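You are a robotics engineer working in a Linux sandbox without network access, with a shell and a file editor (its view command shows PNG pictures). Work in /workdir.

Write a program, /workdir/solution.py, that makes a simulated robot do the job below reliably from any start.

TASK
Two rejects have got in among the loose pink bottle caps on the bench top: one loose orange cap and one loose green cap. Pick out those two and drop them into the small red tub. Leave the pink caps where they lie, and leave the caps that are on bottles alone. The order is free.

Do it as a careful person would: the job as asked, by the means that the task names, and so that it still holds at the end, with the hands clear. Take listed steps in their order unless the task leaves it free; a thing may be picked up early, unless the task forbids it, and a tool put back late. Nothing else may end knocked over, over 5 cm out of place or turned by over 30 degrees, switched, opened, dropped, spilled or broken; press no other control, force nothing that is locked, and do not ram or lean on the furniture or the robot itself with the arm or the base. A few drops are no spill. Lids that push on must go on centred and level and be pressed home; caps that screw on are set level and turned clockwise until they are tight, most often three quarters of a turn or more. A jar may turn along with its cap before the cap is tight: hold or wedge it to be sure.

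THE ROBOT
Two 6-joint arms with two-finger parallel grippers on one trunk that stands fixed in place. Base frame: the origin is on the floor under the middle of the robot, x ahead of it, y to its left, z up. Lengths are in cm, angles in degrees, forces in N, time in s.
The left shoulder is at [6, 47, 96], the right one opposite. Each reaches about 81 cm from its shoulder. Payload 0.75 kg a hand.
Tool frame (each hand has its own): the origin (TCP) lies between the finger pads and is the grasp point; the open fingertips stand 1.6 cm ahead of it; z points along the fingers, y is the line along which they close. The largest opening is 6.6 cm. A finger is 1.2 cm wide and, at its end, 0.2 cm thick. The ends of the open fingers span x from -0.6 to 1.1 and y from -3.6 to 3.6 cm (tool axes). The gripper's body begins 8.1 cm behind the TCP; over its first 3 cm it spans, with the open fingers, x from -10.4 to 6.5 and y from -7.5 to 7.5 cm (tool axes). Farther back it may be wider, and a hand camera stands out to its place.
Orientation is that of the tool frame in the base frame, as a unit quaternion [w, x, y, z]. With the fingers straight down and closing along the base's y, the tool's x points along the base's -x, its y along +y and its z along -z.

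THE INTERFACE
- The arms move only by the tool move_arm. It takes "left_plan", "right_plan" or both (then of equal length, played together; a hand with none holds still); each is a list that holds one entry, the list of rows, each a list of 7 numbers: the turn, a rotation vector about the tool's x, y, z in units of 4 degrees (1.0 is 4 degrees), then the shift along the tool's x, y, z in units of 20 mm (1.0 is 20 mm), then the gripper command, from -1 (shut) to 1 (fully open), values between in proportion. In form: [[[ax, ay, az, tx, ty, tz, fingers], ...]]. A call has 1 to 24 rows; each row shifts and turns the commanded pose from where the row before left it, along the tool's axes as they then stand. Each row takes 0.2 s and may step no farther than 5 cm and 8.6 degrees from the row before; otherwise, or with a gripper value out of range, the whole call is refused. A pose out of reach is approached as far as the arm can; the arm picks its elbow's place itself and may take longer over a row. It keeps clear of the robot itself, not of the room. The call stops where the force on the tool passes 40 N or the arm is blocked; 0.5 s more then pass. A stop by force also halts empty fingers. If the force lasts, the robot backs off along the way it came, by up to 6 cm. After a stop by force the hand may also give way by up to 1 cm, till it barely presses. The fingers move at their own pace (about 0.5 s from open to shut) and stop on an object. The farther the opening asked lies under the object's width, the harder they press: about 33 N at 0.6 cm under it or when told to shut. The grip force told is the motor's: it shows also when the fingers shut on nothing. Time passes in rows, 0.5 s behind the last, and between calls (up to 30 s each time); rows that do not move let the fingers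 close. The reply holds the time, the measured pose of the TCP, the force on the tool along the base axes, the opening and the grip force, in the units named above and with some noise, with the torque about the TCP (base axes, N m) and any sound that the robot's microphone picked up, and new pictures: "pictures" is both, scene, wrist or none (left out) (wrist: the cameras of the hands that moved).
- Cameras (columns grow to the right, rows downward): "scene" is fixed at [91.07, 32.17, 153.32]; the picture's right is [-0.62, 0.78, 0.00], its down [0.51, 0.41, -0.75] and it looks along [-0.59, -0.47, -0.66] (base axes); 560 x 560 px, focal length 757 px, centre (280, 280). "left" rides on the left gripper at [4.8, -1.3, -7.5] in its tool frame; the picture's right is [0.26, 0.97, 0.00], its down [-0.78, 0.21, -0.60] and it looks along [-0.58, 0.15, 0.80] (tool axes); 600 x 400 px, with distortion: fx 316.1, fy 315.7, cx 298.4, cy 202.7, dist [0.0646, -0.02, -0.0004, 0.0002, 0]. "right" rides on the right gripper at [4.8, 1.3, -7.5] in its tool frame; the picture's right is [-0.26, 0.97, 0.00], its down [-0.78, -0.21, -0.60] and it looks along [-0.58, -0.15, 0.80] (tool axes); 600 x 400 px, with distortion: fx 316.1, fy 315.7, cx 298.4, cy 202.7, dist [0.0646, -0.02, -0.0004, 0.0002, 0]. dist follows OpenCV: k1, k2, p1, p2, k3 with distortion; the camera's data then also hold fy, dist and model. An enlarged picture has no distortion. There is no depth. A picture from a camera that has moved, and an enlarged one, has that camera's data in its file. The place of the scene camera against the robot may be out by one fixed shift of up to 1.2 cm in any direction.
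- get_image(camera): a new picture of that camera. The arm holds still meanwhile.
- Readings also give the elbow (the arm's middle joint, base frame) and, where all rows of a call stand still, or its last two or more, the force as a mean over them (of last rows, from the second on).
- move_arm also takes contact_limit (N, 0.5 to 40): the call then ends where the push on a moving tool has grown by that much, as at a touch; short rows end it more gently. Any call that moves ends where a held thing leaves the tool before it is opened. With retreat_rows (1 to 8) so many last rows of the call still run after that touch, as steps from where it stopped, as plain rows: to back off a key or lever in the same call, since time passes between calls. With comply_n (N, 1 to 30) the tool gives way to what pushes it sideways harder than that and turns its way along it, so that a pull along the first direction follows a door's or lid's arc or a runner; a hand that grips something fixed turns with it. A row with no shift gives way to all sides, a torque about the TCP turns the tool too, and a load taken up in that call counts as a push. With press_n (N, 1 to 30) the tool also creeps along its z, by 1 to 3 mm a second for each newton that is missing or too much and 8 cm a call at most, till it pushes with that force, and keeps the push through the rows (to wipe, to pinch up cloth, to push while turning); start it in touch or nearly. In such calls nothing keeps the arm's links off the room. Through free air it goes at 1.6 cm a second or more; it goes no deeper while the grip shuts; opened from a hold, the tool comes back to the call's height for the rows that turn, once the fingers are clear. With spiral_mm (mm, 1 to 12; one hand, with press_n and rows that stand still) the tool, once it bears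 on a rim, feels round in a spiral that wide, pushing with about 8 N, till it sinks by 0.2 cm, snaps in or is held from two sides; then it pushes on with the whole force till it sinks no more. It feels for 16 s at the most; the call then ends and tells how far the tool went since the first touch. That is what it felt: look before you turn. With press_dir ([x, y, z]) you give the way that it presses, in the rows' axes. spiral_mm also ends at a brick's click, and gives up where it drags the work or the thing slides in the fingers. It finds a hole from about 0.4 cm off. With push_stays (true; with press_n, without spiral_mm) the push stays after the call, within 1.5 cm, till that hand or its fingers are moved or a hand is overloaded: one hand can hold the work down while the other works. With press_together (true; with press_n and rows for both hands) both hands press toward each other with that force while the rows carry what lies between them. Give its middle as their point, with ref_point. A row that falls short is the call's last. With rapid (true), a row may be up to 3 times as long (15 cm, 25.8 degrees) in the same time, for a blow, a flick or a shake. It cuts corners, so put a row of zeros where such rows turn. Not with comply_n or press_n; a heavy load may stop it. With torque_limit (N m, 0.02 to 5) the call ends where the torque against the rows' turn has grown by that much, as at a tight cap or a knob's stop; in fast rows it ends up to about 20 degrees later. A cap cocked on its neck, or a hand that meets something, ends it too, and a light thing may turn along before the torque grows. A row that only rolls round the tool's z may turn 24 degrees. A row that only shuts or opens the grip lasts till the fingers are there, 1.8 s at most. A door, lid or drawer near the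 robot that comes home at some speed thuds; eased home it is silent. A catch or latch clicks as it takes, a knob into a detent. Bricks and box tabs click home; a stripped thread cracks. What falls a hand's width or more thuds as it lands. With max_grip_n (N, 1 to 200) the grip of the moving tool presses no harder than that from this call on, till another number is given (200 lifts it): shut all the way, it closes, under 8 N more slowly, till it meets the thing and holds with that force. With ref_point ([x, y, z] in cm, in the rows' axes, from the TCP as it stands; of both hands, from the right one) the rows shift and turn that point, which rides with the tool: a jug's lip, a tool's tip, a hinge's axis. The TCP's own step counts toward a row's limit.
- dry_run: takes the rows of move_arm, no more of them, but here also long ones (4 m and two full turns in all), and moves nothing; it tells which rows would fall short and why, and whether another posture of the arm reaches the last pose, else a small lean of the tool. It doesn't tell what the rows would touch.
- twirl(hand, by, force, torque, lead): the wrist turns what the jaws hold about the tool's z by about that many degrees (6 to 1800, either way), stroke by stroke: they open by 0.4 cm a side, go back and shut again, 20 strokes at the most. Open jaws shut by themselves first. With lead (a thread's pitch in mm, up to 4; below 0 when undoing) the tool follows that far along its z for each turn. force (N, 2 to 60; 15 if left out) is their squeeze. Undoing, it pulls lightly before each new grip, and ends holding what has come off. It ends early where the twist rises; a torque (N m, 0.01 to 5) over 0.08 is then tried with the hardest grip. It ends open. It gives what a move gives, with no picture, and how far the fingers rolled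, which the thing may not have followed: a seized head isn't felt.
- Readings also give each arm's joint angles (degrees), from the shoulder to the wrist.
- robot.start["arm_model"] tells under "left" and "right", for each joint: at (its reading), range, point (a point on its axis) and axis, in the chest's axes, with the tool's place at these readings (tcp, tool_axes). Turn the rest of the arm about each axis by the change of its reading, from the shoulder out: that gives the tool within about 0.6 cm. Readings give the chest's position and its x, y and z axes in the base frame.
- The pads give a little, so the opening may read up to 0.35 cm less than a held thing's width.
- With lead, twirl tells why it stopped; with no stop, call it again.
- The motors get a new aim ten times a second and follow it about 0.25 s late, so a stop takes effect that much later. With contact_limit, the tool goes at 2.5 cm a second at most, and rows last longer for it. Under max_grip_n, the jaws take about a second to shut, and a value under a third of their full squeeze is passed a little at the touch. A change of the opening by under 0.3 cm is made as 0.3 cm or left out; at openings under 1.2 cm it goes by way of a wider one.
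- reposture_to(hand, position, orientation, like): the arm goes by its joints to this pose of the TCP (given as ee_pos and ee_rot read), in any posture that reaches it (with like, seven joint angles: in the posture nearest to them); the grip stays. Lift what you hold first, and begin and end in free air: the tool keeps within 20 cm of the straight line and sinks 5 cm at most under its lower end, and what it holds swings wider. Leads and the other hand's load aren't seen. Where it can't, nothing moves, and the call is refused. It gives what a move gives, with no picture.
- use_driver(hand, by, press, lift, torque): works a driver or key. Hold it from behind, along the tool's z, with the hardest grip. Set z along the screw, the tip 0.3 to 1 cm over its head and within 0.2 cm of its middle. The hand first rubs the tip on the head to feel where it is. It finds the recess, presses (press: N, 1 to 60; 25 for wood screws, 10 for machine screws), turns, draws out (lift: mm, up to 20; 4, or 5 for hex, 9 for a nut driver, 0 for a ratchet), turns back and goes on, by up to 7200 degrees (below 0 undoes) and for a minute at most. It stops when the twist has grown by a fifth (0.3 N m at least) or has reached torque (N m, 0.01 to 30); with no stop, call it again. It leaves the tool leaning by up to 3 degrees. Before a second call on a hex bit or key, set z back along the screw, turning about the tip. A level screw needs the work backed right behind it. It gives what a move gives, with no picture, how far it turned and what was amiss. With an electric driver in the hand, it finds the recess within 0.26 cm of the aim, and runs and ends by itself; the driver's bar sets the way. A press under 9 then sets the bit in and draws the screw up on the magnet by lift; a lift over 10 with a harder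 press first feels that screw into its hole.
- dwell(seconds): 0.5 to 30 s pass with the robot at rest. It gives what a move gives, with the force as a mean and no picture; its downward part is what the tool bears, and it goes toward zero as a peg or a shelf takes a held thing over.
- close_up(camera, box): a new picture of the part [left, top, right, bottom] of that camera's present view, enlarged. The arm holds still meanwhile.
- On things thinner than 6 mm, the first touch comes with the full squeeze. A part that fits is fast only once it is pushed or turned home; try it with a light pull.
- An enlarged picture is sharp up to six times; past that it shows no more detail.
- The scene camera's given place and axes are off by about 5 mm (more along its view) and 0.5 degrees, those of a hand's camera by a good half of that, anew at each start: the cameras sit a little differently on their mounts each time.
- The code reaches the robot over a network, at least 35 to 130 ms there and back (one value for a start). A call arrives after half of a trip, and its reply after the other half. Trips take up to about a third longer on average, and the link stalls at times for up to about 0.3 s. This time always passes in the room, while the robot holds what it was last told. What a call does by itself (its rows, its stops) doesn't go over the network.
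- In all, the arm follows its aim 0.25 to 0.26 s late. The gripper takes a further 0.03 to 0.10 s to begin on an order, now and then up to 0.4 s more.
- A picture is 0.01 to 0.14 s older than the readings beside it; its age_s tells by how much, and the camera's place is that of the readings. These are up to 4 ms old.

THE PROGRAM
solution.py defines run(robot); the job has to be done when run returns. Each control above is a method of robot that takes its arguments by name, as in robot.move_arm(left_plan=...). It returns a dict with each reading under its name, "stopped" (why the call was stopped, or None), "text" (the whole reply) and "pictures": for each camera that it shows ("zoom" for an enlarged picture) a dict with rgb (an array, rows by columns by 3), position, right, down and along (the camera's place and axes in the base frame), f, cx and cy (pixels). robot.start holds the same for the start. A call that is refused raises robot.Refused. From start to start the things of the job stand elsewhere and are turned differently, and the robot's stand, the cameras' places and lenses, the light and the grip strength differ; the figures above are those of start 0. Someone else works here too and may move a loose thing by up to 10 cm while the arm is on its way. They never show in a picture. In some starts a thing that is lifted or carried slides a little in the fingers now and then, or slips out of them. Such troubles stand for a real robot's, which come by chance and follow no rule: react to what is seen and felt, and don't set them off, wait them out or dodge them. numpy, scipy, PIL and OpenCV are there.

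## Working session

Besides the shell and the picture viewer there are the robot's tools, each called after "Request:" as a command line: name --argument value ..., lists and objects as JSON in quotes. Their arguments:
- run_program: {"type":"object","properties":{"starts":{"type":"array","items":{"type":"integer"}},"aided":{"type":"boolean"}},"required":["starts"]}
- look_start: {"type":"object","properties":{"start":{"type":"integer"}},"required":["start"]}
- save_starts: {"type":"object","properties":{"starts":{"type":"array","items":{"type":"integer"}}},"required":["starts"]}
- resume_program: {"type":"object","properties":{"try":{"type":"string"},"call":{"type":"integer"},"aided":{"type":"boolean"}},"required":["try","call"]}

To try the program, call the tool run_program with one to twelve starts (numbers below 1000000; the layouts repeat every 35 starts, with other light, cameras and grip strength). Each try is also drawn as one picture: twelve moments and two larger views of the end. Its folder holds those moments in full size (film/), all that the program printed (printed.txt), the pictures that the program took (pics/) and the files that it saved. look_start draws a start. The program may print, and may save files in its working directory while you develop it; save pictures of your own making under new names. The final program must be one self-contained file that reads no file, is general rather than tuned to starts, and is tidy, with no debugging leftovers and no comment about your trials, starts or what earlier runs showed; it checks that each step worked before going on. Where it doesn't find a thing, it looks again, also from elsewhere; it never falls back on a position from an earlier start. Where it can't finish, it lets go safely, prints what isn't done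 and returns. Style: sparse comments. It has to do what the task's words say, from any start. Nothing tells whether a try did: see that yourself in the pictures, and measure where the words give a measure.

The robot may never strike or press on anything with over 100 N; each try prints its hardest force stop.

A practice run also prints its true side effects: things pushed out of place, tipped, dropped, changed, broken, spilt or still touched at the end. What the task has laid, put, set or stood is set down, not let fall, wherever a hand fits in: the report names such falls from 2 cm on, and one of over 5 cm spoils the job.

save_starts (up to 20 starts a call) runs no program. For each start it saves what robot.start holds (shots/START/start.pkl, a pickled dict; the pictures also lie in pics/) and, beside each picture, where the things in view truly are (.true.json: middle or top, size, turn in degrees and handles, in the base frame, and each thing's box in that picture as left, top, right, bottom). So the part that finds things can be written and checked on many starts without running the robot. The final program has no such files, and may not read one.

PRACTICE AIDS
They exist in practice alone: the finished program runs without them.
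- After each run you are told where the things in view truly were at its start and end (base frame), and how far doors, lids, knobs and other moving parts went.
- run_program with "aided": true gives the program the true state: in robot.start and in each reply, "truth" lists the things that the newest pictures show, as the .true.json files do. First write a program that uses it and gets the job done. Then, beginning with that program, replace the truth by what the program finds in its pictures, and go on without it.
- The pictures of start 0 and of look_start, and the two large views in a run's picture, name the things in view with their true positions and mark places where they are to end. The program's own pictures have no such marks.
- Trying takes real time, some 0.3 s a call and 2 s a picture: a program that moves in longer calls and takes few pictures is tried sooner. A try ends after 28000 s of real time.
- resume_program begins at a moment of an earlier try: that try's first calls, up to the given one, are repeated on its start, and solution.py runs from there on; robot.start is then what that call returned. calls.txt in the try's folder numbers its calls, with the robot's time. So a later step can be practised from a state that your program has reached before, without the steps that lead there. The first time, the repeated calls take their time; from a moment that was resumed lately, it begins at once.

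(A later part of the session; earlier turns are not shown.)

```bash
cd /workdir && ls . dev runs && wc -l dev/*.py && cat dev/p1_vision.py
```

```text
.:
dev
pics
runs
shots
solution.py
start0

dev:
a.png
build.sh
col.py
lg
lst.py
m_left.png
m_right.png
m_scene.png
mont.py
p1_vision.py
p2_arm.py
p3_job.py
p4_dev.py
sol_v0.py
t_fing.py
t_fing2.py
t_scene.py
t_tub.py
t_tub2.py

runs:
002_start3
003_start0
004_start0
004_start8
005_start0
006_start0
006_start16
006_start2
006_start3
006_start6
006_start7
   17 dev/col.py
   12 dev/lst.py
   17 dev/mont.py
  250 dev/p1_vision.py
  310 dev/p2_arm.py
  234 dev/p3_job.py
   31 dev/p4_dev.py
  517 dev/sol_v0.py
   16 dev/t_fing.py
   24 dev/t_fing2.py
   16 dev/t_scene.py
   18 dev/t_tub.py
   25 dev/t_tub2.py
 1487 total
"""Pick the loose orange and green caps off the bench and drop them into the red tub."""
from collections import namedtuple

import cv2
import numpy as np
from scipy.ndimage import map_coordinates, maximum_filter
from scipy.optimize import least_squares
from scipy.spatial.transform import Rotation as Rot

BENCH_Z = 88.0
CAP_R, CAP_H = 2.05, 1.6
TUB_HALF, TUB_H, TUB_CORNER, TUB_WALL = np.array([6.53, 5.92]), 6.0, 1.7, 0.85
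RIM_Z = BENCH_Z + TUB_H
AREA = (32.0, 90.0, -58.0, 58.0)
HUES = {"orange": (7, 48), "green": (125, 178), "pink": (280, 346), "red": (347, 366)}
HUES_IN_TUB = {"orange": (11, 48), "green": (60, 178)}
UP = np.array([0.0, 0.0, 1.0])

Cap = namedtuple("Cap", "centre axis support")
Tub = namedtuple("Tub", "centre yaw support")


def unit(v):
    return v / np.linalg.norm(v, axis=-1, keepdims=True)


def flat_dist(a, b):
    return float(np.hypot(a[0] - b[0], a[1] - b[1]))


def crosswise(axis):
    first = unit(np.cross(axis, np.eye(3)[np.argmin(np.abs(axis))]))
    return np.array([first, np.cross(axis, first)])


def cap_points(centre, axis):
    a = np.linspace(0, 2 * np.pi, 48, endpoint=False)
    ring = CAP_R * np.c_[np.cos(a), np.sin(a)] @ crosswise(axis)
    return centre + np.vstack([ring + axis * CAP_H / 2, ring - axis * CAP_H / 2])


def foot(cap):
    """The point under the cap's middle at the height on which it rests."""
    return np.append(cap.centre[:2], cap_points(cap.centre, cap.axis)[:, 2].min())


def surest(fits, least):
    return max((fit for fit in fits if fit.support > least), key=lambda fit: fit.support, default=None)


def on_bench(cap):
    return abs(foot(cap)[2] - BENCH_Z) < 4.5


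def tub_ring(centre, yaw, inset, height):
    a = np.radians([q + d for q in (0, 90, 180, 270) for d in (1, 23, 45, 67, 89)])
    out = np.c_[np.cos(a), np.sin(a)]
    xy = np.sign(out) * (TUB_HALF - TUB_CORNER) + out * (TUB_CORNER - inset)
    c, s = np.cos(yaw), np.sin(yaw)
    return centre + np.c_[xy @ [[c, s], [-s, c]], np.full(len(a), height)]


def tub_bodies(centre, yaw):
    lip, walls = [(0, TUB_H - 0.3), (0, TUB_H - 0.7)], [(0.45, TUB_H - 0.7), (0.6, 0)]
    return [np.vstack([tub_ring(centre, yaw, *ring) for ring in part]) for part in (lip, walls)]


def finger_bodies(opening):
    """The tapered ends of both fingers in the tool frame."""
    sections = [((0.04, 1.04), (0.0, 0.16), 1.6), ((-1.8, 2.0), (0.5, 2.5), -3.4)]
    one = np.array([[x, opening / 2 + y, z] for xs, ys, z in sections for x in xs for y in ys])
    return [one, one * [1, -1, 1]]


class Outline:
    """The convex hull of some pixels."""

    def __init__(self, px):
        self.corners = px[cv2.convexHull(px.astype(np.float32), returnPoints=False)[:, 0]]
        sides = np.roll(self.corners, -1, 0) - self.corners
        self.lengths = np.linalg.norm(sides, axis=1) + 1e-9
        self.along = sides / self.lengths[:, None]
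        self.normals = self.along[:, ::-1] * [1, -1]

    def distance(self, px):
        return (px @ self.normals.T - (self.corners * self.normals).sum(1)).max(1)

    def samples(self, count):
        arc = np.r_[0, np.cumsum(self.lengths)]
        at = (np.arange(count) + 0.5) * arc[-1] / count
        i = np.searchsorted(arc, at) - 1
        return self.corners[i] + self.along[i] * (at - arc[i])[:, None], self.normals[i]


class View:
    """One picture, undistorted and white-balanced, with its camera."""

    def __init__(self, pic, lift=0.02):
        self.lift = lift
        self.pos = np.array(pic["position"], float)
        self.axes = np.array([pic["right"], pic["down"], pic["along"]], float)
        self.f = np.array([pic["f"], pic.get("fy", pic["f"])], float)
        self.c = np.array([pic["cx"], pic["cy"]], float)
        rgb = np.ascontiguousarray(pic["rgb"], np.uint8)
        if pic.get("dist") is not None:
            k = np.array([[self.f[0], 0, self.c[0]], [0, self.f[1], self.c[1]], [0, 0, 1]])
            maps = cv2.initUndistortRectifyMap(
                k, np.array(pic["dist"], float), None, k, rgb.shape[1::-1], cv2.CV_32FC1)
            rgb = cv2.remap(rgb, *maps, cv2.INTER_LINEAR, borderMode=cv2.BORDER_REPLICATE)
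        rgb = cv2.GaussianBlur(rgb.astype(np.float32), (0, 0), 0.7)
        high, low = rgb.max(2), rgb.min(2)
        grey = (high - low < 0.22 * high) & (low > 90) & (high < 245)
        if grey.sum() > 2000:
            cast = np.median(rgb[grey] / rgb[grey].mean(1, keepdims=True), axis=0)
            rgb = np.minimum(rgb / cast, 255 / cast.max())
        self.rgb = rgb  #DEV
        self.glare = low > 225
        self.hue, sat, self.value = cv2.split(cv2.cvtColor(rgb, cv2.COLOR_RGB2HSV))
        self.sat = sat * self.value / (self.value + 25)
        self.hidden = np.zeros(self.hue.shape, bool)

    def project(self, points):
        q = (np.asarray(points) - self.pos) @ self.axes.T
        return q[..., :2] / np.maximum(q[..., 2:], 0.3) * self.f + self.c

    def scale(self, point):
        return self.f[0] / max((point - self.pos) @ self.axes[2], 4.0)

    def on_plane(self, px, z):
        ray = np.append((np.asarray(px) - self.c) / self.f, 1) @ self.axes
        return self.pos + ray * (z - self.pos[2]) / min(ray[2], -1e-3)

    def region(self, points):
        mask = np.zeros(self.hue.shape, np.uint8)
        cv2.fillConvexPoly(mask, cv2.convexHull(np.round(self.project(points)).astype(np.int32)), 1)
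        return mask > 0

    def colour(self, name):
        """How strongly each pixel shows that colour."""
        low, high = HUES[name]
        return np.where(((self.hue - low) % 360 <= high - low) & ~self.hidden,
                        np.minimum(self.sat, 0.5), 0).astype(np.float32)

    def fit_outline(self, shape, start, spread, strength, blocked, reaches):
        """Fit the outline of the convex bodies shape(params) to the edge of a patch.

        Returns the parameters and the share of the outline that lies on that edge.
        """
        start, spread = np.array(start, float), np.array(spread, float)
        params = start
        blocked = (blocked | self.hidden).astype(np.float32)

        def outlines(p):
            return [Outline(self.project(body)) for body in shape(p)]

        for reach in reaches:
            scale = self.scale(shape(params)[0].mean(0))
            bodies = outlines(params)
            base, normal = map(np.vstack, zip(*(body.samples(72) for body in bodies)))
            outer = np.min([body.distance(base) for body in bodies], 0) > -0.1
            base, normal = base[outer], normal[outer]

            span = max(reach * scale, 2.0) + 2
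            steps = np.arange(-span, span + 0.1, 0.5)
            rays = (base[:, None] + normal[:, None] * steps[:, None]).transpose(2, 0, 1)[::-1]
            profile = map_coordinates(strength, rays, order=1, mode="nearest")
            drop = cv2.filter2D(profile, -1, np.float32([[1, 1, 1, 1, 0, -1, -1, -1, -1]]) / 4,
                                borderType=cv2.BORDER_REPLICATE)
            edge = base + normal * steps[drop.argmax(1), None]
            beyond = map_coordinates(blocked, (edge + 2.5 * normal).T[::-1], order=1, cval=1)
            edge = edge[(drop.max(1) > 0.035) & (beyond < 0.3)]
            if len(edge) < 12:
                return params, 0.0
            tolerance = 0.4 + 0.045 * scale
            width = max(tolerance, 0.25 * reach * scale)

            def misses(p):
                return np.min([body.distance(edge) for body in outlines(p)], 0)

            def residuals(p):
                m = misses(p) / width
                return np.r_[np.sign(m) * np.sqrt(np.log1p(m * m)), (p - start) / spread]

            params = least_squares(residuals, params, x_scale=spread, max_nfev=8).x
        in_view = max((beyond < 0.3).sum(), 0.65 * len(base))
        return params, float((np.abs(misses(params)) < 2 * tolerance).sum() / in_view)

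    def cap_spots(self, name, least):
        """Places on the bench where a cap-sized patch of that colour shows, best first."""
        cell = 0.3
        x, y = np.meshgrid(np.arange(*AREA[:2], cell), np.arange(*AREA[2:], cell))
        grid = np.dstack([x, y, np.full(x.shape, BENCH_Z + CAP_H / 2)])
        patch = np.clip((self.colour(name) - 0.03) / 0.05, 0, 1)
        plan = cv2.remap(patch, self.project(grid).astype(np.float32), None, cv2.INTER_LINEAR)
        r = np.hypot(*np.mgrid[-14:15, -14:15]) * cell
        disc, ring = r < 1.9, (r > 3.1) & (r < 4.0)
        score = cv2.filter2D(plan, -1, np.float32(disc / disc.sum() - ring / ring.sum()),
                             borderType=cv2.BORDER_REPLICATE)
        score = cv2.GaussianBlur(score, (0, 0), 1.0)
        peaks = (score == maximum_filter(score, 15)) & (score > least)
        return grid[peaks][np.argsort(-score[peaks])][:8]

    def fit_cap(self, name, centre, axis=UP, lift=2.0, swing=0.05):
        """Refine a guess at a cap; lift (cm) and swing (rad) say how unsure its height and axis are."""
        def points(p):
            return cap_points(p[:3], unit(axis + p[3:] @ crosswise(axis)))

        strength, blocked = self.colour(name), self.colour("red") > 0.35
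        p, support = self.fit_outline(lambda p: [points(p)], [*centre, 0, 0], [3, 3, lift, swing, swing],
                                      strength, blocked, (1.0, 0.6, 0.3, 0.2))
        inside = self.region(points(p)) & ~self.hidden & ~blocked & ~self.glare
        fill = (strength[inside] > 0.04).sum() / max(inside.sum(), 1)
        return Cap(p[:3], unit(axis + p[3:] @ crosswise(axis)), support * min(1.0, fill / 0.8))

    def fit_tipped_cap(self, name, centre):
        axes = [unit(np.array([np.cos(a), np.sin(a), 0.2])) for a in np.arange(5) * 2 * np.pi / 5]
        centre = self.on_plane(self.project(centre), BENCH_Z + CAP_R)
        return surest([self.fit_cap(name, centre, axis, max(self.lift, 0.3), 0.5) for axis in axes], 0.8)

    def find_caps(self, name, least=0.3):
        spots = self.cap_spots(name, least)
        caps = [self.fit_cap(name, spot, lift=self.lift) for spot in spots]
        if name != "pink" and not surest(caps, 0.7):
            caps += filter(None, [self.fit_tipped_cap(name, spot) for spot in spots[:3]])
        return sorted((cap for cap in caps if on_bench(cap)), key=lambda cap: -cap.support)

    def find_tub(self, last=None):
        patches = cv2.morphologyEx(np.uint8(self.colour("red") > 0.4), cv2.MORPH_OPEN, np.ones((3, 3)))
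        _, _, stats, middles = cv2.connectedComponentsWithStats(patches)
        tubs = [self.fit_tub([*last.centre[:2], BENCH_Z], last.yaw, (1.0, 0.5, 0.3))] if last else []
        for i in 1 + np.argsort(-stats[1:, cv2.CC_STAT_AREA])[:3]:
            x, y, _ = spot = self.on_plane(middles[i], BENCH_Z + TUB_H / 2)
            size = stats[i, cv2.CC_STAT_AREA] / self.scale(spot) ** 2
            if size > 30 and AREA[0] < x < AREA[1] and AREA[2] < y < AREA[3]:
                tubs += [self.fit_tub([x, y, BENCH_Z], yaw) for yaw in np.arange(6) * np.pi / 6]
        return surest(tubs, 0.4)

    def fit_tub(self, centre, yaw, reaches=(3.0, 1.5, 1.0, 0.5, 0.3)):
        red = np.maximum(self.colour("red") - 0.2, 0)
        robot = (self.value < 95) & (self.sat < 0.2)
        p, support = self.fit_outline(lambda p: tub_bodies(p[:3], p[3]), [*centre, yaw],
                                      [6, 6, self.lift, 2], red, robot, reaches)
        return Tub(p[:3], p[3], support)

    def shows_inside(self, tub, name):
        low, high = HUES_IN_TUB[name]
        mouth = self.region(tub_ring(tub.centre, tub.yaw, TUB_WALL, TUB_H - 0.3)) & ~self.hidden
        patch = mouth & (self.hue > low) & (self.hue < high) & (self.sat > 0.15) & (self.value > 45)
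        print("   inside", name, "%.1f" % (patch.sum() / self.scale(tub.centre) ** 2))  #DEV
        return patch.sum() / self.scale(tub.centre) ** 2 > 1.0
```

```bash
cd /workdir && cat dev/p2_arm.py
```

```text
OPEN, RELEASE = 6.6, 5.0
GRIP_N = 20
TIP = np.array([0.54, 0.0, 1.6])
EASY_REACH, MAX_REACH, MIN_WRIST_BEND = 54.0, 58.0, 12.0
SLACK = np.radians([[0.1, 0.5], [1.5, 3.8], [0.4, 1.6]])

Pose = namedtuple("Pose", "pos rot")


def place(pose, points):
    return pose.pos + pose.rot.apply(points)


def in_tool(pose, points):
    return pose.rot.inv().apply(points - pose.pos)


def shifted(pose, shift):
    return Pose(pose.pos + shift, pose.rot)


def backed(pose, distance):
    return Pose(place(pose, [0, 0, -distance]), pose.rot)


def leaning(yaw, tilt):
    """Fingers down and closing level, then swung by tilt toward the heading yaw."""
    return Rot.from_euler("ZY", [yaw, 180 - tilt], degrees=True)


def hand_points(opening):
    """Points on the fingers, and on the rest of the hand, in the tool frame."""
    def box(*spans):
        axes = [np.linspace(a, b, int(np.ceil((b - a) / 2.2)) + 1) for a, b in spans]
        return np.stack(np.meshgrid(*axes), -1).reshape(-1, 3)

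    fingers = [body[:4] + t * (body[4:] - body[:4])
               for body in finger_bodies(opening) for t in np.linspace(0, 1, 9)]
    root = box((-2.4, 3.0), (opening / 2 + 0.6, opening / 2 + 2.7), (-5.6, -4.4))
    rail = box((-2.0, 2.4), (-7.5, 7.5), (-7.4, -7.4))
    plate = box((-3.5, 3.5), (-7.5, 7.5), (-9.6, -9.6))
    camera = box((4.4, 6.5), (-2.5, 2.5), (-9.0, -7.0))
    bracket = box((-11.3, -6.0), (-2.5, 2.5), (-9.6, -9.6))
    return np.vstack(fingers), np.vstack([root, root * [1, -1, 1], rail, plate, camera, bracket])


def tub_side(tub, points):
    """Level distance from the tub's outer edge, below zero inside."""
    c, s = np.cos(tub.yaw), np.sin(tub.yaw)
    q = np.abs((points[..., :2] - tub.centre[:2]) @ [[c, -s], [s, c]]) - (TUB_HALF - TUB_CORNER)
    return np.linalg.norm(np.maximum(q, 0), axis=-1) + np.minimum(q.max(-1), 0) - TUB_CORNER


def gap(side, above):
    """Distance from an upright solid, given the distances from its side and from its top."""
    return np.hypot(np.maximum(side, 0), np.maximum(above, 0)) + np.minimum(np.maximum(side, above), 0)


class Arm:
    """Moves one hand, leading the waist, shoulder and elbow by what friction holds them back."""

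    def __init__(self, robot, side):
        self.robot, self.side = robot, side
        self.sign = 1 if side == "left" else -1
        model = robot.start["arm_model"][side]
        chain = np.array([model["point"][i] for i in (1, 3, 5)] + [model["tcp"]])
        self.upper, self.fore, self.tool = np.linalg.norm(np.diff(chain, axis=0), axis=1)
        self.shoulder = robot.start["chest position"] + chain[0] @ np.array(robot.start["chest axes"])
        self.read(robot.start)
        self.command, self.opening = self.pose, OPEN
        self.leads = np.radians([[-0.12, 0.12], [-0.5, 2.1], [-0.4, 0.6]])
        self.mount = np.zeros(3)

    def read(self, reply):
        w, x, y, z = reply[self.side + "_ee_rot"]
        self.pose = Pose(np.array(reply[self.side + "_ee_pos"], float), Rot.from_quat([x, y, z, w]))
        self.width = reply[self.side + "_gripper_width"]

    def heading(self, point):
        return np.degrees(np.arctan2(point[1] - self.shoulder[1], point[0] - self.shoulder[0]))

    def stretch(self, pose):
        return np.linalg.norm(backed(pose, self.tool).pos - self.shoulder, axis=-1)

    def joints(self, pose):
        """Waist heading, upper arm elevation and elbow bend."""
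        x, y, z = (backed(pose, self.tool).pos - self.shoulder).T
        cosine = (x * x + y * y + z * z - self.upper ** 2 - self.fore ** 2) / (2 * self.upper * self.fore)
        bend = np.arccos(np.clip(cosine, -1, 1))
        rise = np.arctan2(self.fore * np.sin(bend), self.upper + self.fore * np.cos(bend))
        return np.array([np.arctan2(y, x), np.arctan2(z, np.hypot(x, y)) + rise, bend])

    def wrist(self, pose):
        """The tool's turn against the forearm."""
        q = self.joints(pose)
        return Rot.from_euler("ZY", np.array([q[0], q[2] - q[1]]).T).inv() * pose.rot

    def can_take(self, pose):
        straight = self.wrist(pose).apply([0, 0, 1])[..., 0]
        return (self.stretch(pose) <= MAX_REACH) & (straight < np.cos(np.radians(MIN_WRIST_BEND)))

    def pose_at(self, q, wrist):
        upper, fore = Rot.from_euler("ZY", [[q[0], -q[1]], [q[0], q[2] - q[1]]])
        at = self.shoulder + upper.apply([self.upper, 0, 0]) + fore.apply([self.fore, 0, 0])
        return backed(Pose(at, fore * wrist), -self.tool)

    def load(self, q):
        """Factors on the leads: raising the shoulder takes more the farther out the hand is."""
        reach = self.upper * np.cos(q[1]) + self.fore * np.cos(q[1] - q[2])
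        return np.array([[1, 1], [1, max(reach, 15) / 50], [1, 1]])

    def resync(self):
        lead = (self.leads * self.load(self.joints(self.pose))).mean(1)
        self.command = self.pose_at(self.joints(self.pose) + lead, self.wrist(self.pose))

    def send(self, commands, **options):
        """Run through the commanded poses; False if the arm stopped or fell short."""
        rows = []
        for goal in commands:
            for pose in between(self.command, goal, 4.8, 8.3):
                turn = (self.command.rot.inv() * pose.rot).as_rotvec(degrees=True) / 4
                shift = in_tool(self.command, pose.pos) / 2
                rows.append([*turn.tolist(), *shift.tolist(), 2 * self.opening / OPEN - 1])
                self.command = pose
        for i in range(0, len(rows), 24):
            reply = self.robot.move_arm(**{self.side + "_plan": [rows[i:i + 24]]}, **options)
            self.read(reply)
            self.force = reply[self.side + "_wrist_force"]  #DEV
            extra = [l for l in reply["text"].split("\n") if not l.startswith(("t:", "left_", "right_", "chest", "left joints", "right joints"))]  #DEV
            if extra: print("   NOTE", reply["t"], extra)  #DEV
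            if reply["stopped"] or "out of reach" in reply["text"]:
                self.resync()
                return False
        if np.linalg.norm(self.pose.pos - self.command.pos) > 7:
            self.resync()
            return False
        return True

    def glide(self, goal, step):
        path = [self.pose] + between(self.pose, goal, step, 6.0)
        path[-1:] = between(path[-2], path[-1], step / 2.5, 2.4)
        angles = [self.joints(pose) for pose in path]
        lead = self.joints(self.command) - angles[0]
        wrist_lead = self.wrist(self.pose).inv() * self.wrist(self.command)
        commands, ways, mark, turned = [], np.full(3, -1), angles[0].copy(), angles[0].copy()
        for pose, now, then in zip(path, angles, angles[1:] + angles[-1:]):
            for j in range(3):
                if abs(then[j] - mark[j]) > np.radians(0.08):
                    way = int(then[j] > mark[j])
                    if way != ways[j]:
                        ways[j], turned[j] = way, mark[j]
                    mark[j], lead[j] = then[j], (self.leads * self.load(now))[j, way]
            commands.append(self.pose_at(now + lead, self.wrist(pose) * wrist_lead))
        if not self.send(commands):
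            return False

        q = self.joints(self.pose)
        lead = self.joints(self.command) - q
        for j in np.flatnonzero(ways >= 0):
            way, sign = ways[j], 2 * ways[j] - 1
            seen = lead[j] / self.load(q)[j, way]
            slid = sign * (q[j] - turned[j]) > np.radians(0.08 if turned[j] == angles[0][j] else 3.0)
            if step <= 2.5 and (slid or sign * (seen - self.leads[j, way]) > 0):
                slack = np.clip(sign * (seen - self.leads[j, 1 - way]), *SLACK[j])
                self.leads[j, way], self.leads[j, 1 - way] = seen, seen - sign * slack
        print("   move", self.side, goal.pos, "err", self.pose.pos - goal.pos, "ways", ways, "lead", np.degrees(lead), "d %.1f" % self.stretch(self.pose), "F %.0f" % np.linalg.norm(self.force))  #DEV
        return True

    def move(self, goal, step=2.5, within=2.0, tries=4):
        for _ in range(tries):
            held = self.holding()
            arrived = self.glide(goal, step)
            if held and not self.holding():
                return False
            if arrived and np.linalg.norm(self.pose.pos - goal.pos) < within:
                return True
            step = min(step, 1.5)
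        return False

    def raised(self, pose):
        """The pose above this one at which the hand and what it holds pass over the tub."""
        lowest = place(pose, np.vstack(hand_points(OPEN)))[:, 2].min()
        if self.holding():
            lowest = min(lowest, place(pose, TIP)[2] - CAP_R)
        pose = shifted(pose, UP * max(0, RIM_Z + 3 - lowest))
        inward = unit((self.shoulder - pose.pos) * [1, 1, 0])
        return shifted(pose, inward * max(0, self.stretch(pose) - MAX_REACH - 0.5))

    def rise(self):
        goal = self.raised(self.pose)
        return goal.pos[2] < self.pose.pos[2] + 1 or self.move(goal, 1.8, within=1.2)

    def travel(self, goal, step=3.5):
        over = self.raised(goal)
        if not (self.rise() and self.move(over, step)):
            return False
        return over.pos[2] < goal.pos[2] + 0.3 or self.move(goal, 1.5)

    def grip(self, opening):
        self.opening = opening
        for _ in range(3):
            if self.send([self.command] * 3, max_grip_n=GRIP_N):
                return

    def holding(self):
        return self.opening == 0 and 0.8 < self.width < 2 * CAP_R + 0.6

    def view(self):
        """The hand camera's picture, with the camera's place corrected from where the fingers show."""
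        view = View(self.robot.get_image(camera=self.side)["pictures"][self.side], lift=2.0)
        view.pos = view.pos + self.pose.rot.apply(self.mount)
        fingers = finger_bodies(self.width)
        if self.opening == OPEN:
            dark = np.clip(1 - view.value / 255, 0.45, 0.75).astype(np.float32)
            error, support = view.fit_outline(
                lambda p: [place(self.pose, body + p) for body in fingers], np.zeros(3), [0.3] * 3,
                dark, view.value < 70, (0.9, 0.5, 0.25, 0.15))
            print("   mount", self.mount - error, "%.2f" % support)  #DEV
            if support > 0.55:
                self.mount = self.mount - error
                view.pos = view.pos - self.pose.rot.apply(error)
        for body in fingers:
            view.hidden |= view.region(place(self.pose, body))
        view.hidden = cv2.dilate(view.hidden.astype(np.uint8), np.ones((5, 5))) > 0
        LOG.append((self.side, self.pose.pos, self.pose.rot.as_quat(), self.width, self.mount))  #DEV
        return view


def between(a, b, step, turn):
    """Poses from just after a up to b, no farther apart than step (cm) and turn (degrees)."""
    shift, spin = b.pos - a.pos, (a.rot.inv() * b.rot).as_rotvec()
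    count = int(max(np.linalg.norm(shift) / step, np.degrees(np.linalg.norm(spin)) / turn)) + 1
    return [Pose(a.pos + t * shift, a.rot * Rot.from_rotvec(t * spin))
            for t in np.arange(1, count + 1) / count]


Grasp = namedtuple("Grasp", "cost yaw tilt clearance")
Release = namedtuple("Release", "cost pose")


def grasp_pose(cap, yaw, tilt):
    """Fingertips on both sides of the cap, just over the bench and level with it."""
    rot = leaning(yaw, tilt)
    lean = rot.apply([0, 0, 1]) * [1, 1, 0]
    flat = cap.axis[2] > 0.98
    depth = CAP_H / 2 if flat else cap.centre[2] - foot(cap)[2] - 0.2
    tip = 0.4 * lean + UP * (0.3 + 0.5 * np.linalg.norm(lean) - depth)
    level = Rot.from_rotvec(np.clip(np.cross(UP, cap.axis), -0.12, 0.12) * flat)
    return Pose(cap.centre + level.apply(tip - rot.apply(TIP)), level * rot)


def plan_grasp(arm, cap, tub, others):
    """The heading and lean that reach a cap easily and keep the hand clear of its neighbours."""
    fingers, body = hand_points(OPEN)
    sight = np.linspace([4.8, 0, -7.5], [1.5, 0, 0], 6)
    hand = np.vstack([fingers, body, sight])
    swept = np.vstack([hand - [0, 0, back] for back in (0, 2, 4, 7)])
    doubt = np.tile(0.08 * np.linalg.norm(hand - TIP, axis=1), 4)
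    bench, best = foot(cap)[2], None
    for turn in range(-120, 121, 10):
        for tilt in range(-15, 51, 5):
            yaw = arm.heading(cap.centre) + turn
            pose = grasp_pose(cap, yaw, tilt)
            floor = place(pose, body)[:, 2].min() - bench - 0.8
            if floor < 0 or not arm.can_take(pose):
                continue
            points = place(pose, swept)
            gaps = [gap(tub_side(tub, points), points[:, 2] - bench - TUB_H)]
            gaps += [gap(np.linalg.norm(points[:, :2] - other[:2], axis=1) - CAP_R,
                         points[:, 2] - bench - CAP_H) for other in others]
            clearance = min((np.min(gaps, 0) - doubt).min(), floor)
            cost = (6 * max(0, 1.8 - clearance) ** 2 + 0.4 * max(0, arm.stretch(pose) - EASY_REACH) ** 2
                    + (turn / 60) ** 2 + ((tilt - 25) / 25) ** 2)
            if best is None or cost < best.cost:
                best = Grasp(cost, yaw, tilt, clearance)
    return best


def plan_release(arm, tub, held):
    """The pose that brings a held cap lowest into the tub without touching it."""
    hand = np.vstack(hand_points(RELEASE))
    cap = cap_points(held.centre, held.axis)[::3]
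    doubt = 0.06 * np.linalg.norm(hand - TIP, axis=1)
    heading = arm.heading(tub.centre)
    out = np.array([np.cos(np.radians(heading)), np.sin(np.radians(heading)), 0])
    spots = np.array([tub.centre + out * r + UP * z
                      for r in np.arange(-2.5, 2.1, 0.5) for z in np.arange(2, 11.1, 0.5)])
    best = None
    for turn in (-20, -10, 0, 10, 20):
        for tilt in range(10, 81, 5):
            rot = leaning(heading + turn, tilt)
            at = spots - rot.apply(held.centre)
            points, rim = at[:, None] + rot.apply(hand), at[:, None] + rot.apply(cap)
            wall = np.abs(tub_side(tub, points) + TUB_WALL / 2) - TUB_WALL / 2
            clearance = (gap(wall, points[..., 2] - tub.centre[2] - TUB_H) - doubt).min(1)
            margin = -tub_side(tub, rim).max(1) - TUB_WALL
            fall = rim[..., 2].min(1) - tub.centre[2]
            stretch = arm.stretch(Pose(at, rot))
            cost = (np.maximum(fall, 1.3) + 0.25 * np.maximum(0, stretch - EASY_REACH) ** 2
                    + 10 * np.maximum(0, 1.0 - clearance) ** 2 + 3 * np.maximum(0, 2.0 - margin) ** 2
                    + (turn / 40) ** 2)
            cost[~arm.can_take(Pose(at, rot)) | (clearance < 0.5) | (margin < 0.9)] = np.inf
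            i = cost.argmin()
            if cost[i] < (best.cost if best else np.inf):
                best = Release(cost[i], Pose(at[i], rot))
                info = turn, tilt, fall[i], stretch[i], clearance[i], margin[i]  #DEV
    if best: print("   release plan turn %d tilt %d fall %.1f d %.1f clear %.1f margin %.1f" % info, "dist %.1f" % flat_dist(arm.shoulder, tub.centre))  #DEV
    return best
```

```bash
cd /workdir && cat dev/p3_job.py dev/p4_dev.py dev/build.sh dev/lg
```

```text
Sight = namedtuple("Sight", "cap tub others")
IN_HAND = Cap(TIP - [0.1, 0, 0.4], leaning(0, 25).inv().apply(UP), 0.0)


def moved(thing, shift):
    return thing._replace(centre=thing.centre + shift)


def anchored(sight, cap):
    """The same layout, shifted onto a better estimate of its cap."""
    shift = foot(cap) - foot(sight.cap)
    return Sight(cap, moved(sight.tub, shift), [other + shift for other in sight.others])


class Job:
    def __init__(self, robot):
        self.robot = robot
        self.arms = [Arm(robot, "left"), Arm(robot, "right")]
        self.scene = View(robot.start["pictures"]["scene"])
        self.tub = self.scene.find_tub()
        self.done, self.released, self.last_seen = set(), set(), {}

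    def park(self, arm):
        """Draw the arm back, out of the other arm's way and out of the scene camera's view."""
        bench = np.array([[x, y, BENCH_Z] for x in (45, 65) for y in (-25, -10, 5, 20)])
        sight_lines = np.linspace(self.scene.pos, bench, 30).reshape(-1, 3)

        def room(pose):
            parts = place(pose, [[0, 0, 0], [-10, 0, -11], [0, 0, -20]])
            return min(18, np.linalg.norm(parts[:, None] - sight_lines, axis=2).min())

        poses = [Pose(arm.shoulder + Rot.from_euler("z", yaw, degrees=True).apply([26, 0, 16]), leaning(yaw, 5))
                 for yaw in np.array([-20, -35, 0, 20, 40]) * arm.sign]
        goal = max(poses, key=room)
        if np.linalg.norm(arm.pose.pos - goal.pos) < 3 or arm.travel(goal, 4.0):
            return
        x, y, z, w = goal.rot.as_quat()
        arm.read(self.robot.reposture_to(hand=arm.side, position=goal.pos.tolist(), orientation=[w, x, y, z]))
        arm.resync()

    def look_at_scene(self):
        self.scene = View(self.robot.get_image(camera="scene")["pictures"]["scene"])
        tub = self.scene.find_tub(self.tub)
        print("  scene tub", tub)  #DEV
        self.tub = tub or self.tub
        return tub

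    def overview(self, arm, point):
        for other in self.arms:
            if other is not arm:
                self.park(other)
        out = unit((point - arm.shoulder) * [1, 1, 0]) * np.clip(flat_dist(point, arm.shoulder) - 12, 30, 47)
        arm.travel(Pose(np.append((arm.shoulder + out)[:2], BENCH_Z + 19), leaning(arm.heading(point), 5)))
        return arm.view()

    def nearest_arm(self, point):
        return min(self.arms, key=lambda arm: flat_dist(arm.shoulder, point))

    def sight(self, view, colour, tub, least):
        """The loose cap of that colour in this view and what lies around it."""
        caps = view.find_caps(colour)
        print("  caps", [(c.centre, round(c.support, 2)) for c in caps[:3]])  #DEV
        cap = surest([cap for cap in caps
                      if flat_dist(self.nearest_arm(cap.centre).shoulder, cap.centre) < 76
                      and not (tub and tub_side(tub, cap.centre) < 0)], least)
        if not cap:
            return None
        others = [other.centre for name in ("pink", *REJECTS) if name != colour
                  for other in view.find_caps(name, 0.15)
                  if other.support > (0.3 if name == "pink" else 0.6) and flat_dist(other.centre, cap.centre) > 3.2]
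        return Sight(cap, tub or self.tub, others)

    def best_arm(self, sight):
        def cost(arm):
            grasp, release = plan_grasp(arm, *sight), plan_release(arm, sight.tub, IN_HAND)
            print("  option", arm.side, grasp, release and release.cost)  #DEV
            return (grasp.cost if grasp else 1000) + (release.cost if release else 40)

        return min(self.arms, key=cost) if sight.tub else self.nearest_arm(sight.cap.centre)

    def search(self, colour):
        """Look for a reject until it shows in the tub or on the bench.

        For one on the bench, gives the arm to take it, and how its camera and the scene camera see it.
        """
        for arm in self.arms:
            self.park(arm)
        tub = self.look_at_scene()
        if tub and self.scene.shows_inside(tub, colour):
            self.done.add(colour)
            return None
        far = self.sight(self.scene, colour, tub, 0.5)

        looks = [(self.best_arm(far), far.cap.centre)] if far else []
        if colour in self.released and self.tub:
            looks += [(arm, self.tub.centre)
                      for arm in sorted(self.arms, key=lambda arm: flat_dist(arm.shoulder, self.tub.centre))]
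        if colour in self.last_seen:
            looks.append((self.nearest_arm(self.last_seen[colour]), self.last_seen[colour]))
        looks += [(arm, np.array([56, y * arm.sign, BENCH_Z])) for arm in self.arms for y in (36, 20, 4, -14)]
        for _ in range(16):
            if not looks:
                break
            arm, point = looks.pop(0)
            view = self.overview(arm, point)
            seen = view.find_tub()
            print("  overview", arm.side, point, seen)  #DEV
            if seen and view.shows_inside(seen, colour):
                self.done.add(colour)
                return None
            self.tub = tub or seen or self.tub
            near = self.sight(view, colour, seen, 0.6)
            if not near:
                continue
            self.last_seen[colour] = near.cap.centre
            if far and flat_dist(far.cap.centre, near.cap.centre) > 6:
                far = None
            if far and far.tub:
                both = anchored(far, near.cap)
                near = Sight(near.cap, both.tub if tub else near.tub, near.others + both.others)
            chosen = self.best_arm(near) if not far else arm
            if not near.tub:
                looks.append((arm, near.cap.centre))
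            elif chosen is not arm:
                looks.insert(0, (chosen, near.cap.centre))
            else:
                return arm, near, far
        return None

    def pick(self, arm, colour, sight):
        """Steer the fingers round the cap by the hand camera and shut them; gives the cap as last seen."""
        grasp = plan_grasp(arm, *sight)
        print("  grasp", grasp, "turn", grasp and grasp.yaw - arm.heading(sight.cap.centre))  #DEV
        if not grasp:
            return None
        cap = sight.cap
        if not arm.travel(backed(grasp_pose(cap, grasp.yaw, grasp.tilt), 8.5), 2.5):
            return None
        for i, back in enumerate((4.5, 2.2, 0, 0, 0, 0)):
            view = arm.view()
            seen = view.fit_cap(colour, cap.centre, UP if cap.axis[2] > 0.98 else cap.axis)
            if seen.support < 0.7:
                seen = surest([seen] + view.find_caps(colour), 0.5)
            print("  servo", i, seen, seen and in_tool(arm.pose, seen.centre))  #DEV
            if not seen or flat_dist(seen.centre, cap.centre) > (4.0 if i == 0 else 2.0):
                return None
            cap = seen
            goal = grasp_pose(cap, grasp.yaw, grasp.tilt)
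            miss = place(arm.pose, TIP) - place(goal, TIP)
            if np.hypot(*miss[:2]) < 0.15 + 0.08 * i and miss[2] < 0.1 * i:
                print("  miss", miss)  #DEV
                arm.grip(0)
                print("  width", arm.width)  #DEV
                return cap if arm.holding() else None
            if not arm.move(backed(goal, back), 1.2, within=1.2 if back else 3.0):
                return None
        return None

    def in_hand(self, arm, colour, held):
        seen = arm.view().fit_cap(colour, place(arm.pose, held.centre), arm.pose.rot.apply(held.axis), 0.5, 0.15)
        print("  held", in_tool(arm.pose, seen.centre), seen.support, arm.width)  #DEV
        if seen.support < 0.5 or np.linalg.norm(in_tool(arm.pose, seen.centre) - TIP) > CAP_R:
            return held
        return Cap(in_tool(arm.pose, seen.centre), arm.pose.rot.inv().apply(seen.axis), seen.support)

    def deliver(self, arm, colour, held, scene_shift, hand_shift):
        """Carry the cap into the tub's mouth and let go; False if this arm can't get it there."""
        goal = None
        for _ in range(5):
            tub = self.look_at_scene()
            dev_held(self, arm, colour, held, scene_shift)  #DEV
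            if tub:
                tub = moved(tub, scene_shift)
            elif goal and not by_scene:
                break
            else:
                seen = self.overview(arm, self.tub.centre).find_tub()
                if not seen:
                    goal = None
                    continue
                self.tub, tub = seen, None
            by_scene = tub is not None
            release = plan_release(arm, tub or moved(self.tub, hand_shift), held)
            if not release:
                return False
            if goal and flat_dist(place(goal, TIP), place(release.pose, TIP)) < 1.0:
                break
            goal = release.pose
            if not arm.travel(arm.raised(goal), 2.0):
                return False
        if not goal or not arm.move(shifted(goal, UP * 2), 1.2, within=0.7) or not arm.move(goal, 1.0, within=1.2):
            return False
        self.look_at_scene(); dev_held(self, arm, colour, held, scene_shift)  #DEV
        arm.grip(RELEASE)
        self.released.add(colour)
        return True

    def attempt(self, colour):
        found = self.search(colour)
        if not found:
            return False
        arm, near, far = found
        cap = self.pick(arm, colour, near)
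        if cap:
            held = Cap(in_tool(arm.pose, cap.centre) * [1, 0, 1], arm.pose.rot.inv().apply(cap.axis), 1.0)
            if arm.rise():
                held = self.in_hand(arm, colour, held)
                scene_shift = cap.centre - far.cap.centre if far else UP * (foot(cap)[2] - BENCH_Z)
                self.deliver(arm, colour, held, scene_shift, cap.centre - near.cap.centre)
        if arm.opening == 0:
            arm.grip(RELEASE)
        arm.rise()
        arm.grip(OPEN)
        return True


REJECTS = ("orange", "green")


def run(robot):
    np.set_printoptions(precision=2, suppress=True, legacy="1.25")  #DEV
    robot = Spy(robot)  #DEV
    job = Job(robot)
    for colour in REJECTS:
        for _ in range(6):
            print("ATTEMPT", colour)  #DEV
            if not job.attempt(colour):
                break
    for arm in job.arms:
        job.park(arm)
    print("done", job.done)
    dev_end()  #DEV


import builtins, pickle, io
LOG, OUT = [], io.StringIO()
def print(*a):
    builtins.print(*a, file=OUT)
    open("dev.txt", "w").write(OUT.getvalue())
class Spy:
    def __init__(self, robot):
        self.r = robot; self.truth = robot.start.get("truth")
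    def __getattr__(self, n):
        f = getattr(self.r, n)
        if n not in ("move_arm", "get_image"): return f
        def g(**k):
            r = f(**k); self.truth = r.get("truth"); return r
        return g
def dev_held(job, arm, colour, held, shift):
    at = place(arm.pose, held.centre)
    c = job.scene.fit_cap(colour, at - shift, arm.pose.rot.apply(held.axis), 0.02, 0.1)
    s = f"  HELD {arm.side} at {at} shift {shift} c2-pred {c.centre - at + shift} sup {c.support:.2f}"
    T = job.robot.truth
    if T:
        t = min(T, key=lambda t: np.linalg.norm(t["centre"] - at))
        cup = [t for t in T if t["name"] == "cup"]
        s += f" true-arm {t['centre'] - at}"
        if cup: s += f" relerr {(np.array(t['centre']) - cup[0]['centre'] + [0, 0, 3]) - (at - job.tub.centre - shift)}"
    print(s)
def dev_end():
    pickle.dump(LOG, open("log.pkl", "wb"))
    L = OUT.getvalue().split("\n")
    builtins.print("attempts", sum(l.startswith("ATTEMPT") for l in L), [l[:130] for l in L if "NOTE" in l][:4], [l for l in L if l and not l.startswith((" ", "ATT"))])
cd /workdir
if [ "$1" = final ]; then cat dev/p1_vision.py dev/p2_arm.py dev/p3_job.py | grep -v '#DEV' > solution.py
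else cat dev/p1_vision.py dev/p2_arm.py dev/p3_job.py dev/p4_dev.py $1 > solution.py; fi
python3 -c "import solution"
#!/bin/sh
sed 's/array//g; s/Cap(centre=//; s/Tub(centre=//; s/, axis=/ /; s/support=//; s/  */ /g' /workdir/runs/$1/dev.txt | sed -E 's/([0-9]\.[0-9]{2})[0-9]+/\1/g' | cut -c1-${2:-170}
```

```bash
cd /workdir && dev/lg 006_start7 | grep -v "^ move" | head -120; ls runs/006_start7/pics | grep png | tr '\n' ' '
```

```text
ATTEMPT orange
 scene tub ([54.97, 1.67, 88.02]), yaw=1.17, 0.78)
 inside orange 0.0
 caps [(([44.49, 16.25, 88.8 ]), 1.0)]
 release plan turn 10 tilt 45 fall 4.0 d 54.4 clear 1.0 margin 2.4 dist 66.7
 option left Grasp(cost=0.0, yaw=-38.62, tilt=25, clearance=4.11) 4.16
 release plan turn 10 tilt 55 fall 4.8 d 54.4 clear 1.0 margin 2.6 dist 69.0
 option right None 4.88
 mount [ 0.18 -0.21 -0.42] 0.83
 overview left [44.49 16.25 88.8 ] ([53.24, 0.57, 89.44]), yaw=1.16, 0.90)
 inside orange 0.0
 caps [(([43.54, 15.08, 89.33]), 1.0), (([ 88.73, -12.73, 85.81]), 0.79), (([ 83.19, -20.06, 88.87]), 0.74)]
 grasp Grasp(cost=0.0, yaw=-40.38, tilt=25, clearance=3.25) turn 0.0
 mount [ 0.15 -0.22 -0.41] 0.91
 servo 0 ([44.09, 15.7 , 89.11]) ([0.01, 0.04, 1. ]), 1.0) [0.75 0.86 9.93]
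 mount [ 0.17 -0.22 -0.48] 0.89
 servo 1 ([44.16, 15.89, 89.1 ]) ([-0. , 0.03, 1. ]), 1.0) [0.5 0.16 5.75]
 mount [ 0.18 -0.22 -0.52] 0.91
 servo 2 ([44.15, 15.93, 89.12]) ([-0.01, 0.04, 1. ]), 0.95) [ 0.31 -0. 3.33]
 mount [ 0.2 -0.2 -0.43] 0.90
 servo 3 ([44.19, 15.99, 89. ]) ([-0.01, 0.04, 1. ]), 0.91) [0.65 0.08 1.35]
 miss [-0.03 -0.08 0.11]
 width 3.98
 held [0.81 0.04 1.22] 0.87 3.98
 scene tub ([54.98, 1.69, 88.02]), yaw=1.17, 0.78)
 HELD left at [44.05 16.06 99.24] shift [-0.29 -0.26 0.2 ] c2-pred [ 0.01 -0.09 -0. ] sup 0.58 true-arm [ 0.15 -0.16 -0.24] relerr [ 0.03 -0.24 -0.02]
 release plan turn 20 tilt 45 fall 3.6 d 54.4 clear 0.9 margin 2.4 dist 66.7
 scene tub ([55. , 1.7 , 88.01]), yaw=1.17, 0.68)
 HELD left at [54.39 1.75 99.05] shift [-0.29 -0.26 0.2 ] c2-pred [ 0.22 -0.12 -0. ] sup 0.48 true-arm [ 0.21 -0.25 -0.15] relerr [ 0.12 -0.3 0.06]
 release plan turn 20 tilt 45 fall 3.6 d 54.4 clear 0.9 margin 2.4 dist 66.7
 scene tub ([55.01, 1.7 , 88.01]), yaw=1.17, 0.85)
 HELD left at [54.28 1.99 93.3 ] shift [-0.29 -0.26 0.2 ] c2-pred [0. 0. 0.] sup 0.00 true-arm [ 0.22 -0.29 -0.2 ] relerr [ 0.13 -0.35 0.01]
ATTEMPT orange
 scene tub ([54.96, 1.68, 88.02]), yaw=1.17, 0.85)
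 inside orange 12.1
ATTEMPT green
 scene tub ([54.97, 1.69, 88.02]), yaw=1.17, 0.85)
 inside green 0.0
 caps [(([ 45.94, -10.82, 88.8 ]), 0.97), (([37.48, 27.29, 88.8 ]), 0.35), (([40.47, 14.41, 88.8 ]), 0.33)]
 release plan turn 10 tilt 45 fall 4.0 d 54.4 clear 1.0 margin 2.4 dist 66.7
 option left Grasp(cost=6.81, yaw=-35.36, tilt=45, clearance=1.58) 4.15
 release plan turn 10 tilt 55 fall 4.8 d 54.4 clear 1.0 margin 2.6 dist 69.1
 option right Grasp(cost=0.0, yaw=42.16, tilt=25, clearance=3.80) 4.89
 mount [-0.07 -0.06 0.3 ] 0.74
 overview right [ 45.94 -10.82 88.8 ] ([53.84, 1.55, 89.92]), yaw=1.07, 0.70)
 inside green 0.0
 caps [(([35.5 , -5.74, 87.07]), 0.27), (([58.07, 36.49, 88.65]), 0.26), (([ 37.56, -26.28, 90.4 ]), 0.21)]
 mount [ 0.21 -0.23 -0.45] 0.89
 overview left [56. 36. 88.] None
 caps [(([40.17, 57.01, 89.97]), 0.32), (([39.85, 45.68, 90.16]), 0.26)]
 mount [ 0.23 -0.23 -0.46] 0.84
 overview left [56. 20. 88.] None
 caps [(([39.16, 6.43, 88.09]), 0.28)]
 mount [ 0.22 -0.22 -0.52] 0.82
 overview left [56. 4. 88.] ([53.76, 0.76, 89.17]), yaw=1.16, 0.74)
 inside green 0.0
 caps [(([39.48, 11.38, 87.33]), 0.3), (([36.23, 6.16, 90.08]), 0.19), (([36.5, -6.4, 88.8]), 0.0)]
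 mount [ 0.21 -0.18 -0.43] 0.83
 overview left [ 56. -14. 88.] ([53.93, 0.64, 88.87]), yaw=1.14, 0.94)
 inside green 0.0
 caps [(([ 44.99, -12.81, 88.71]), 1.0), (([34.81, 6.78, 86.5 ]), 0.31), (([37.8 , 17.86, 92.28]), 0.19)]
 grasp Grasp(cost=11.50, yaw=-36.90, tilt=50, clearance=0.69) turn 20.0
 mount [ 0.17 -0.23 -0.41] 0.88
 servo 0 ([ 49.01, -11.89, 89. ]) ([ 0.01, -0. , 1. ]), 1.0) [-0.91 3.27 11.65]
ATTEMPT green
 scene tub ([54.96, 1.69, 88.02]), yaw=1.18, 0.86)
 inside green 0.0
 caps [(([ 52.47, -12.28, 88.8 ]), 0.92), (([40.47, 14.41, 88.8 ]), 0.35), (([37.47, 27.29, 88.8 ]), 0.33)]
 release plan turn 10 tilt 45 fall 4.0 d 54.4 clear 1.0 margin 2.4 dist 66.7
 option left None 4.16
 release plan turn 10 tilt 55 fall 4.8 d 54.4 clear 1.0 margin 2.6 dist 69.1
 option right Grasp(cost=0.0, yaw=36.75, tilt=25, clearance=2.71) 4.88
 mount [-0.05 -0.07 0.32] 0.84
 overview right [ 52.47 -12.28 88.8 ] ([53.81, 1.6 , 90.3 ]), yaw=1.11, 0.53)
 inside green 0.0
 caps [(([ 52.35, -11.07, 87.67]), 1.0), (([73.12, 37.8 , 90.18]), 0.31), (([ 39.07, -11.62, 90.58]), 0.29)]
 grasp Grasp(cost=0.0, yaw=37.77, tilt=25, clearance=2.30) turn 0.0
 mount [-0.09 -0.03 0.3 ] 0.83
 servo 0 ([ 52.12, -12.45, 88.92]) ([ 0.01, -0.06, 1. ]), 1.0) [ 0.88 -1. 8.18]
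 mount [-0.05 -0.04 0.3 ] 0.73
 servo 1 ([ 52.13, -12.61, 89.03]) ([ 0.02, -0.06, 1. ]), 1.0) [ 0.49 -0.19 5.4 ]
 mount [-0.1 -0.04 0.26] 0.79
 servo 2 ([ 52.15, -12.71, 89.1 ]) ([ 0.02, -0.06, 1. ]), 1.0) [ 0.6 -0.17 3.43]
 mount [-0.07 -0.05 0.25] 0.77
 servo 3 ([ 52.16, -12.87, 89.13]) ([ 0.03, -0.06, 1. ]), 1.0) [ 0.51 -0.13 1.07]
 miss [-0.07 0.13 -0.19]
 width 4.02
 held [ 0.64 -0.06 1.11] 1.0 4.02
 scene tub ([54.95, 1.68, 88.02]), yaw=1.17, 0.77)
 HELD right at [ 52.18 -12.86 99.82] shift [-0.31 -0.59 0.33] c2-pred [ 0.27 -0.15 -0. ] sup 0.82 true-arm [ 0.02 0.16 -0.32] relerr [-0.14 -0.25 0.03]
 release plan turn 0 tilt 55 fall 4.8 d 53.2 clear 0.9 margin 2.7 dist 68.4
 scene tub ([54.97, 1.72, 88.01]), yaw=1.17, 0.76)
 HELD right at [55.01 1.22 99.27] shift [-0.31 -0.59 0.33] c2-pred [-0.32 0.6 -0. ] sup 0.85 true-arm [-0.41 0.68 -0.47] relerr [-0.54 0.31 -0.13]
 release plan turn 0 tilt 55 fall 4.8 d 53.3 clear 0.9 margin 2.7 dist 68.5
 scene tub ([54.97, 1.69, 88.01]), yaw=1.17, 0.79)
 HELD right at [55. 1.62 94.98] shift [-0.31 -0.59 0.33] c2-pred [-0.35 0.69 -0. ] sup 0.87 true-arm [-0.5 0.68 -0.48] relerr [-0.64 0.28 -0.14]
ATTEMPT green
 scene tub ([54.95, 1.68, 88.02]), yaw=1.17, 0.85)
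 inside green 5.2
done {'orange', 'green'}
000_left.png 000_right.png 000_scene.png 004_scene.png 006_left.png 010_left.png 012_left.png 014_left.png 017_left.png 020_left.png 021_scene.png 023_scene.png 026_scene.png 032_scene.png 033_scene.png 035_right.png 039_left.png 041_left.png 044_left.png 046_left.png 050_left.png 055_scene.png 057_right.png 061_right.png 063_right.png 066_right.png 068_right.png 072_right.png 073_scene.png 075_scene.png 078_scene.png 084_scene.png 
```

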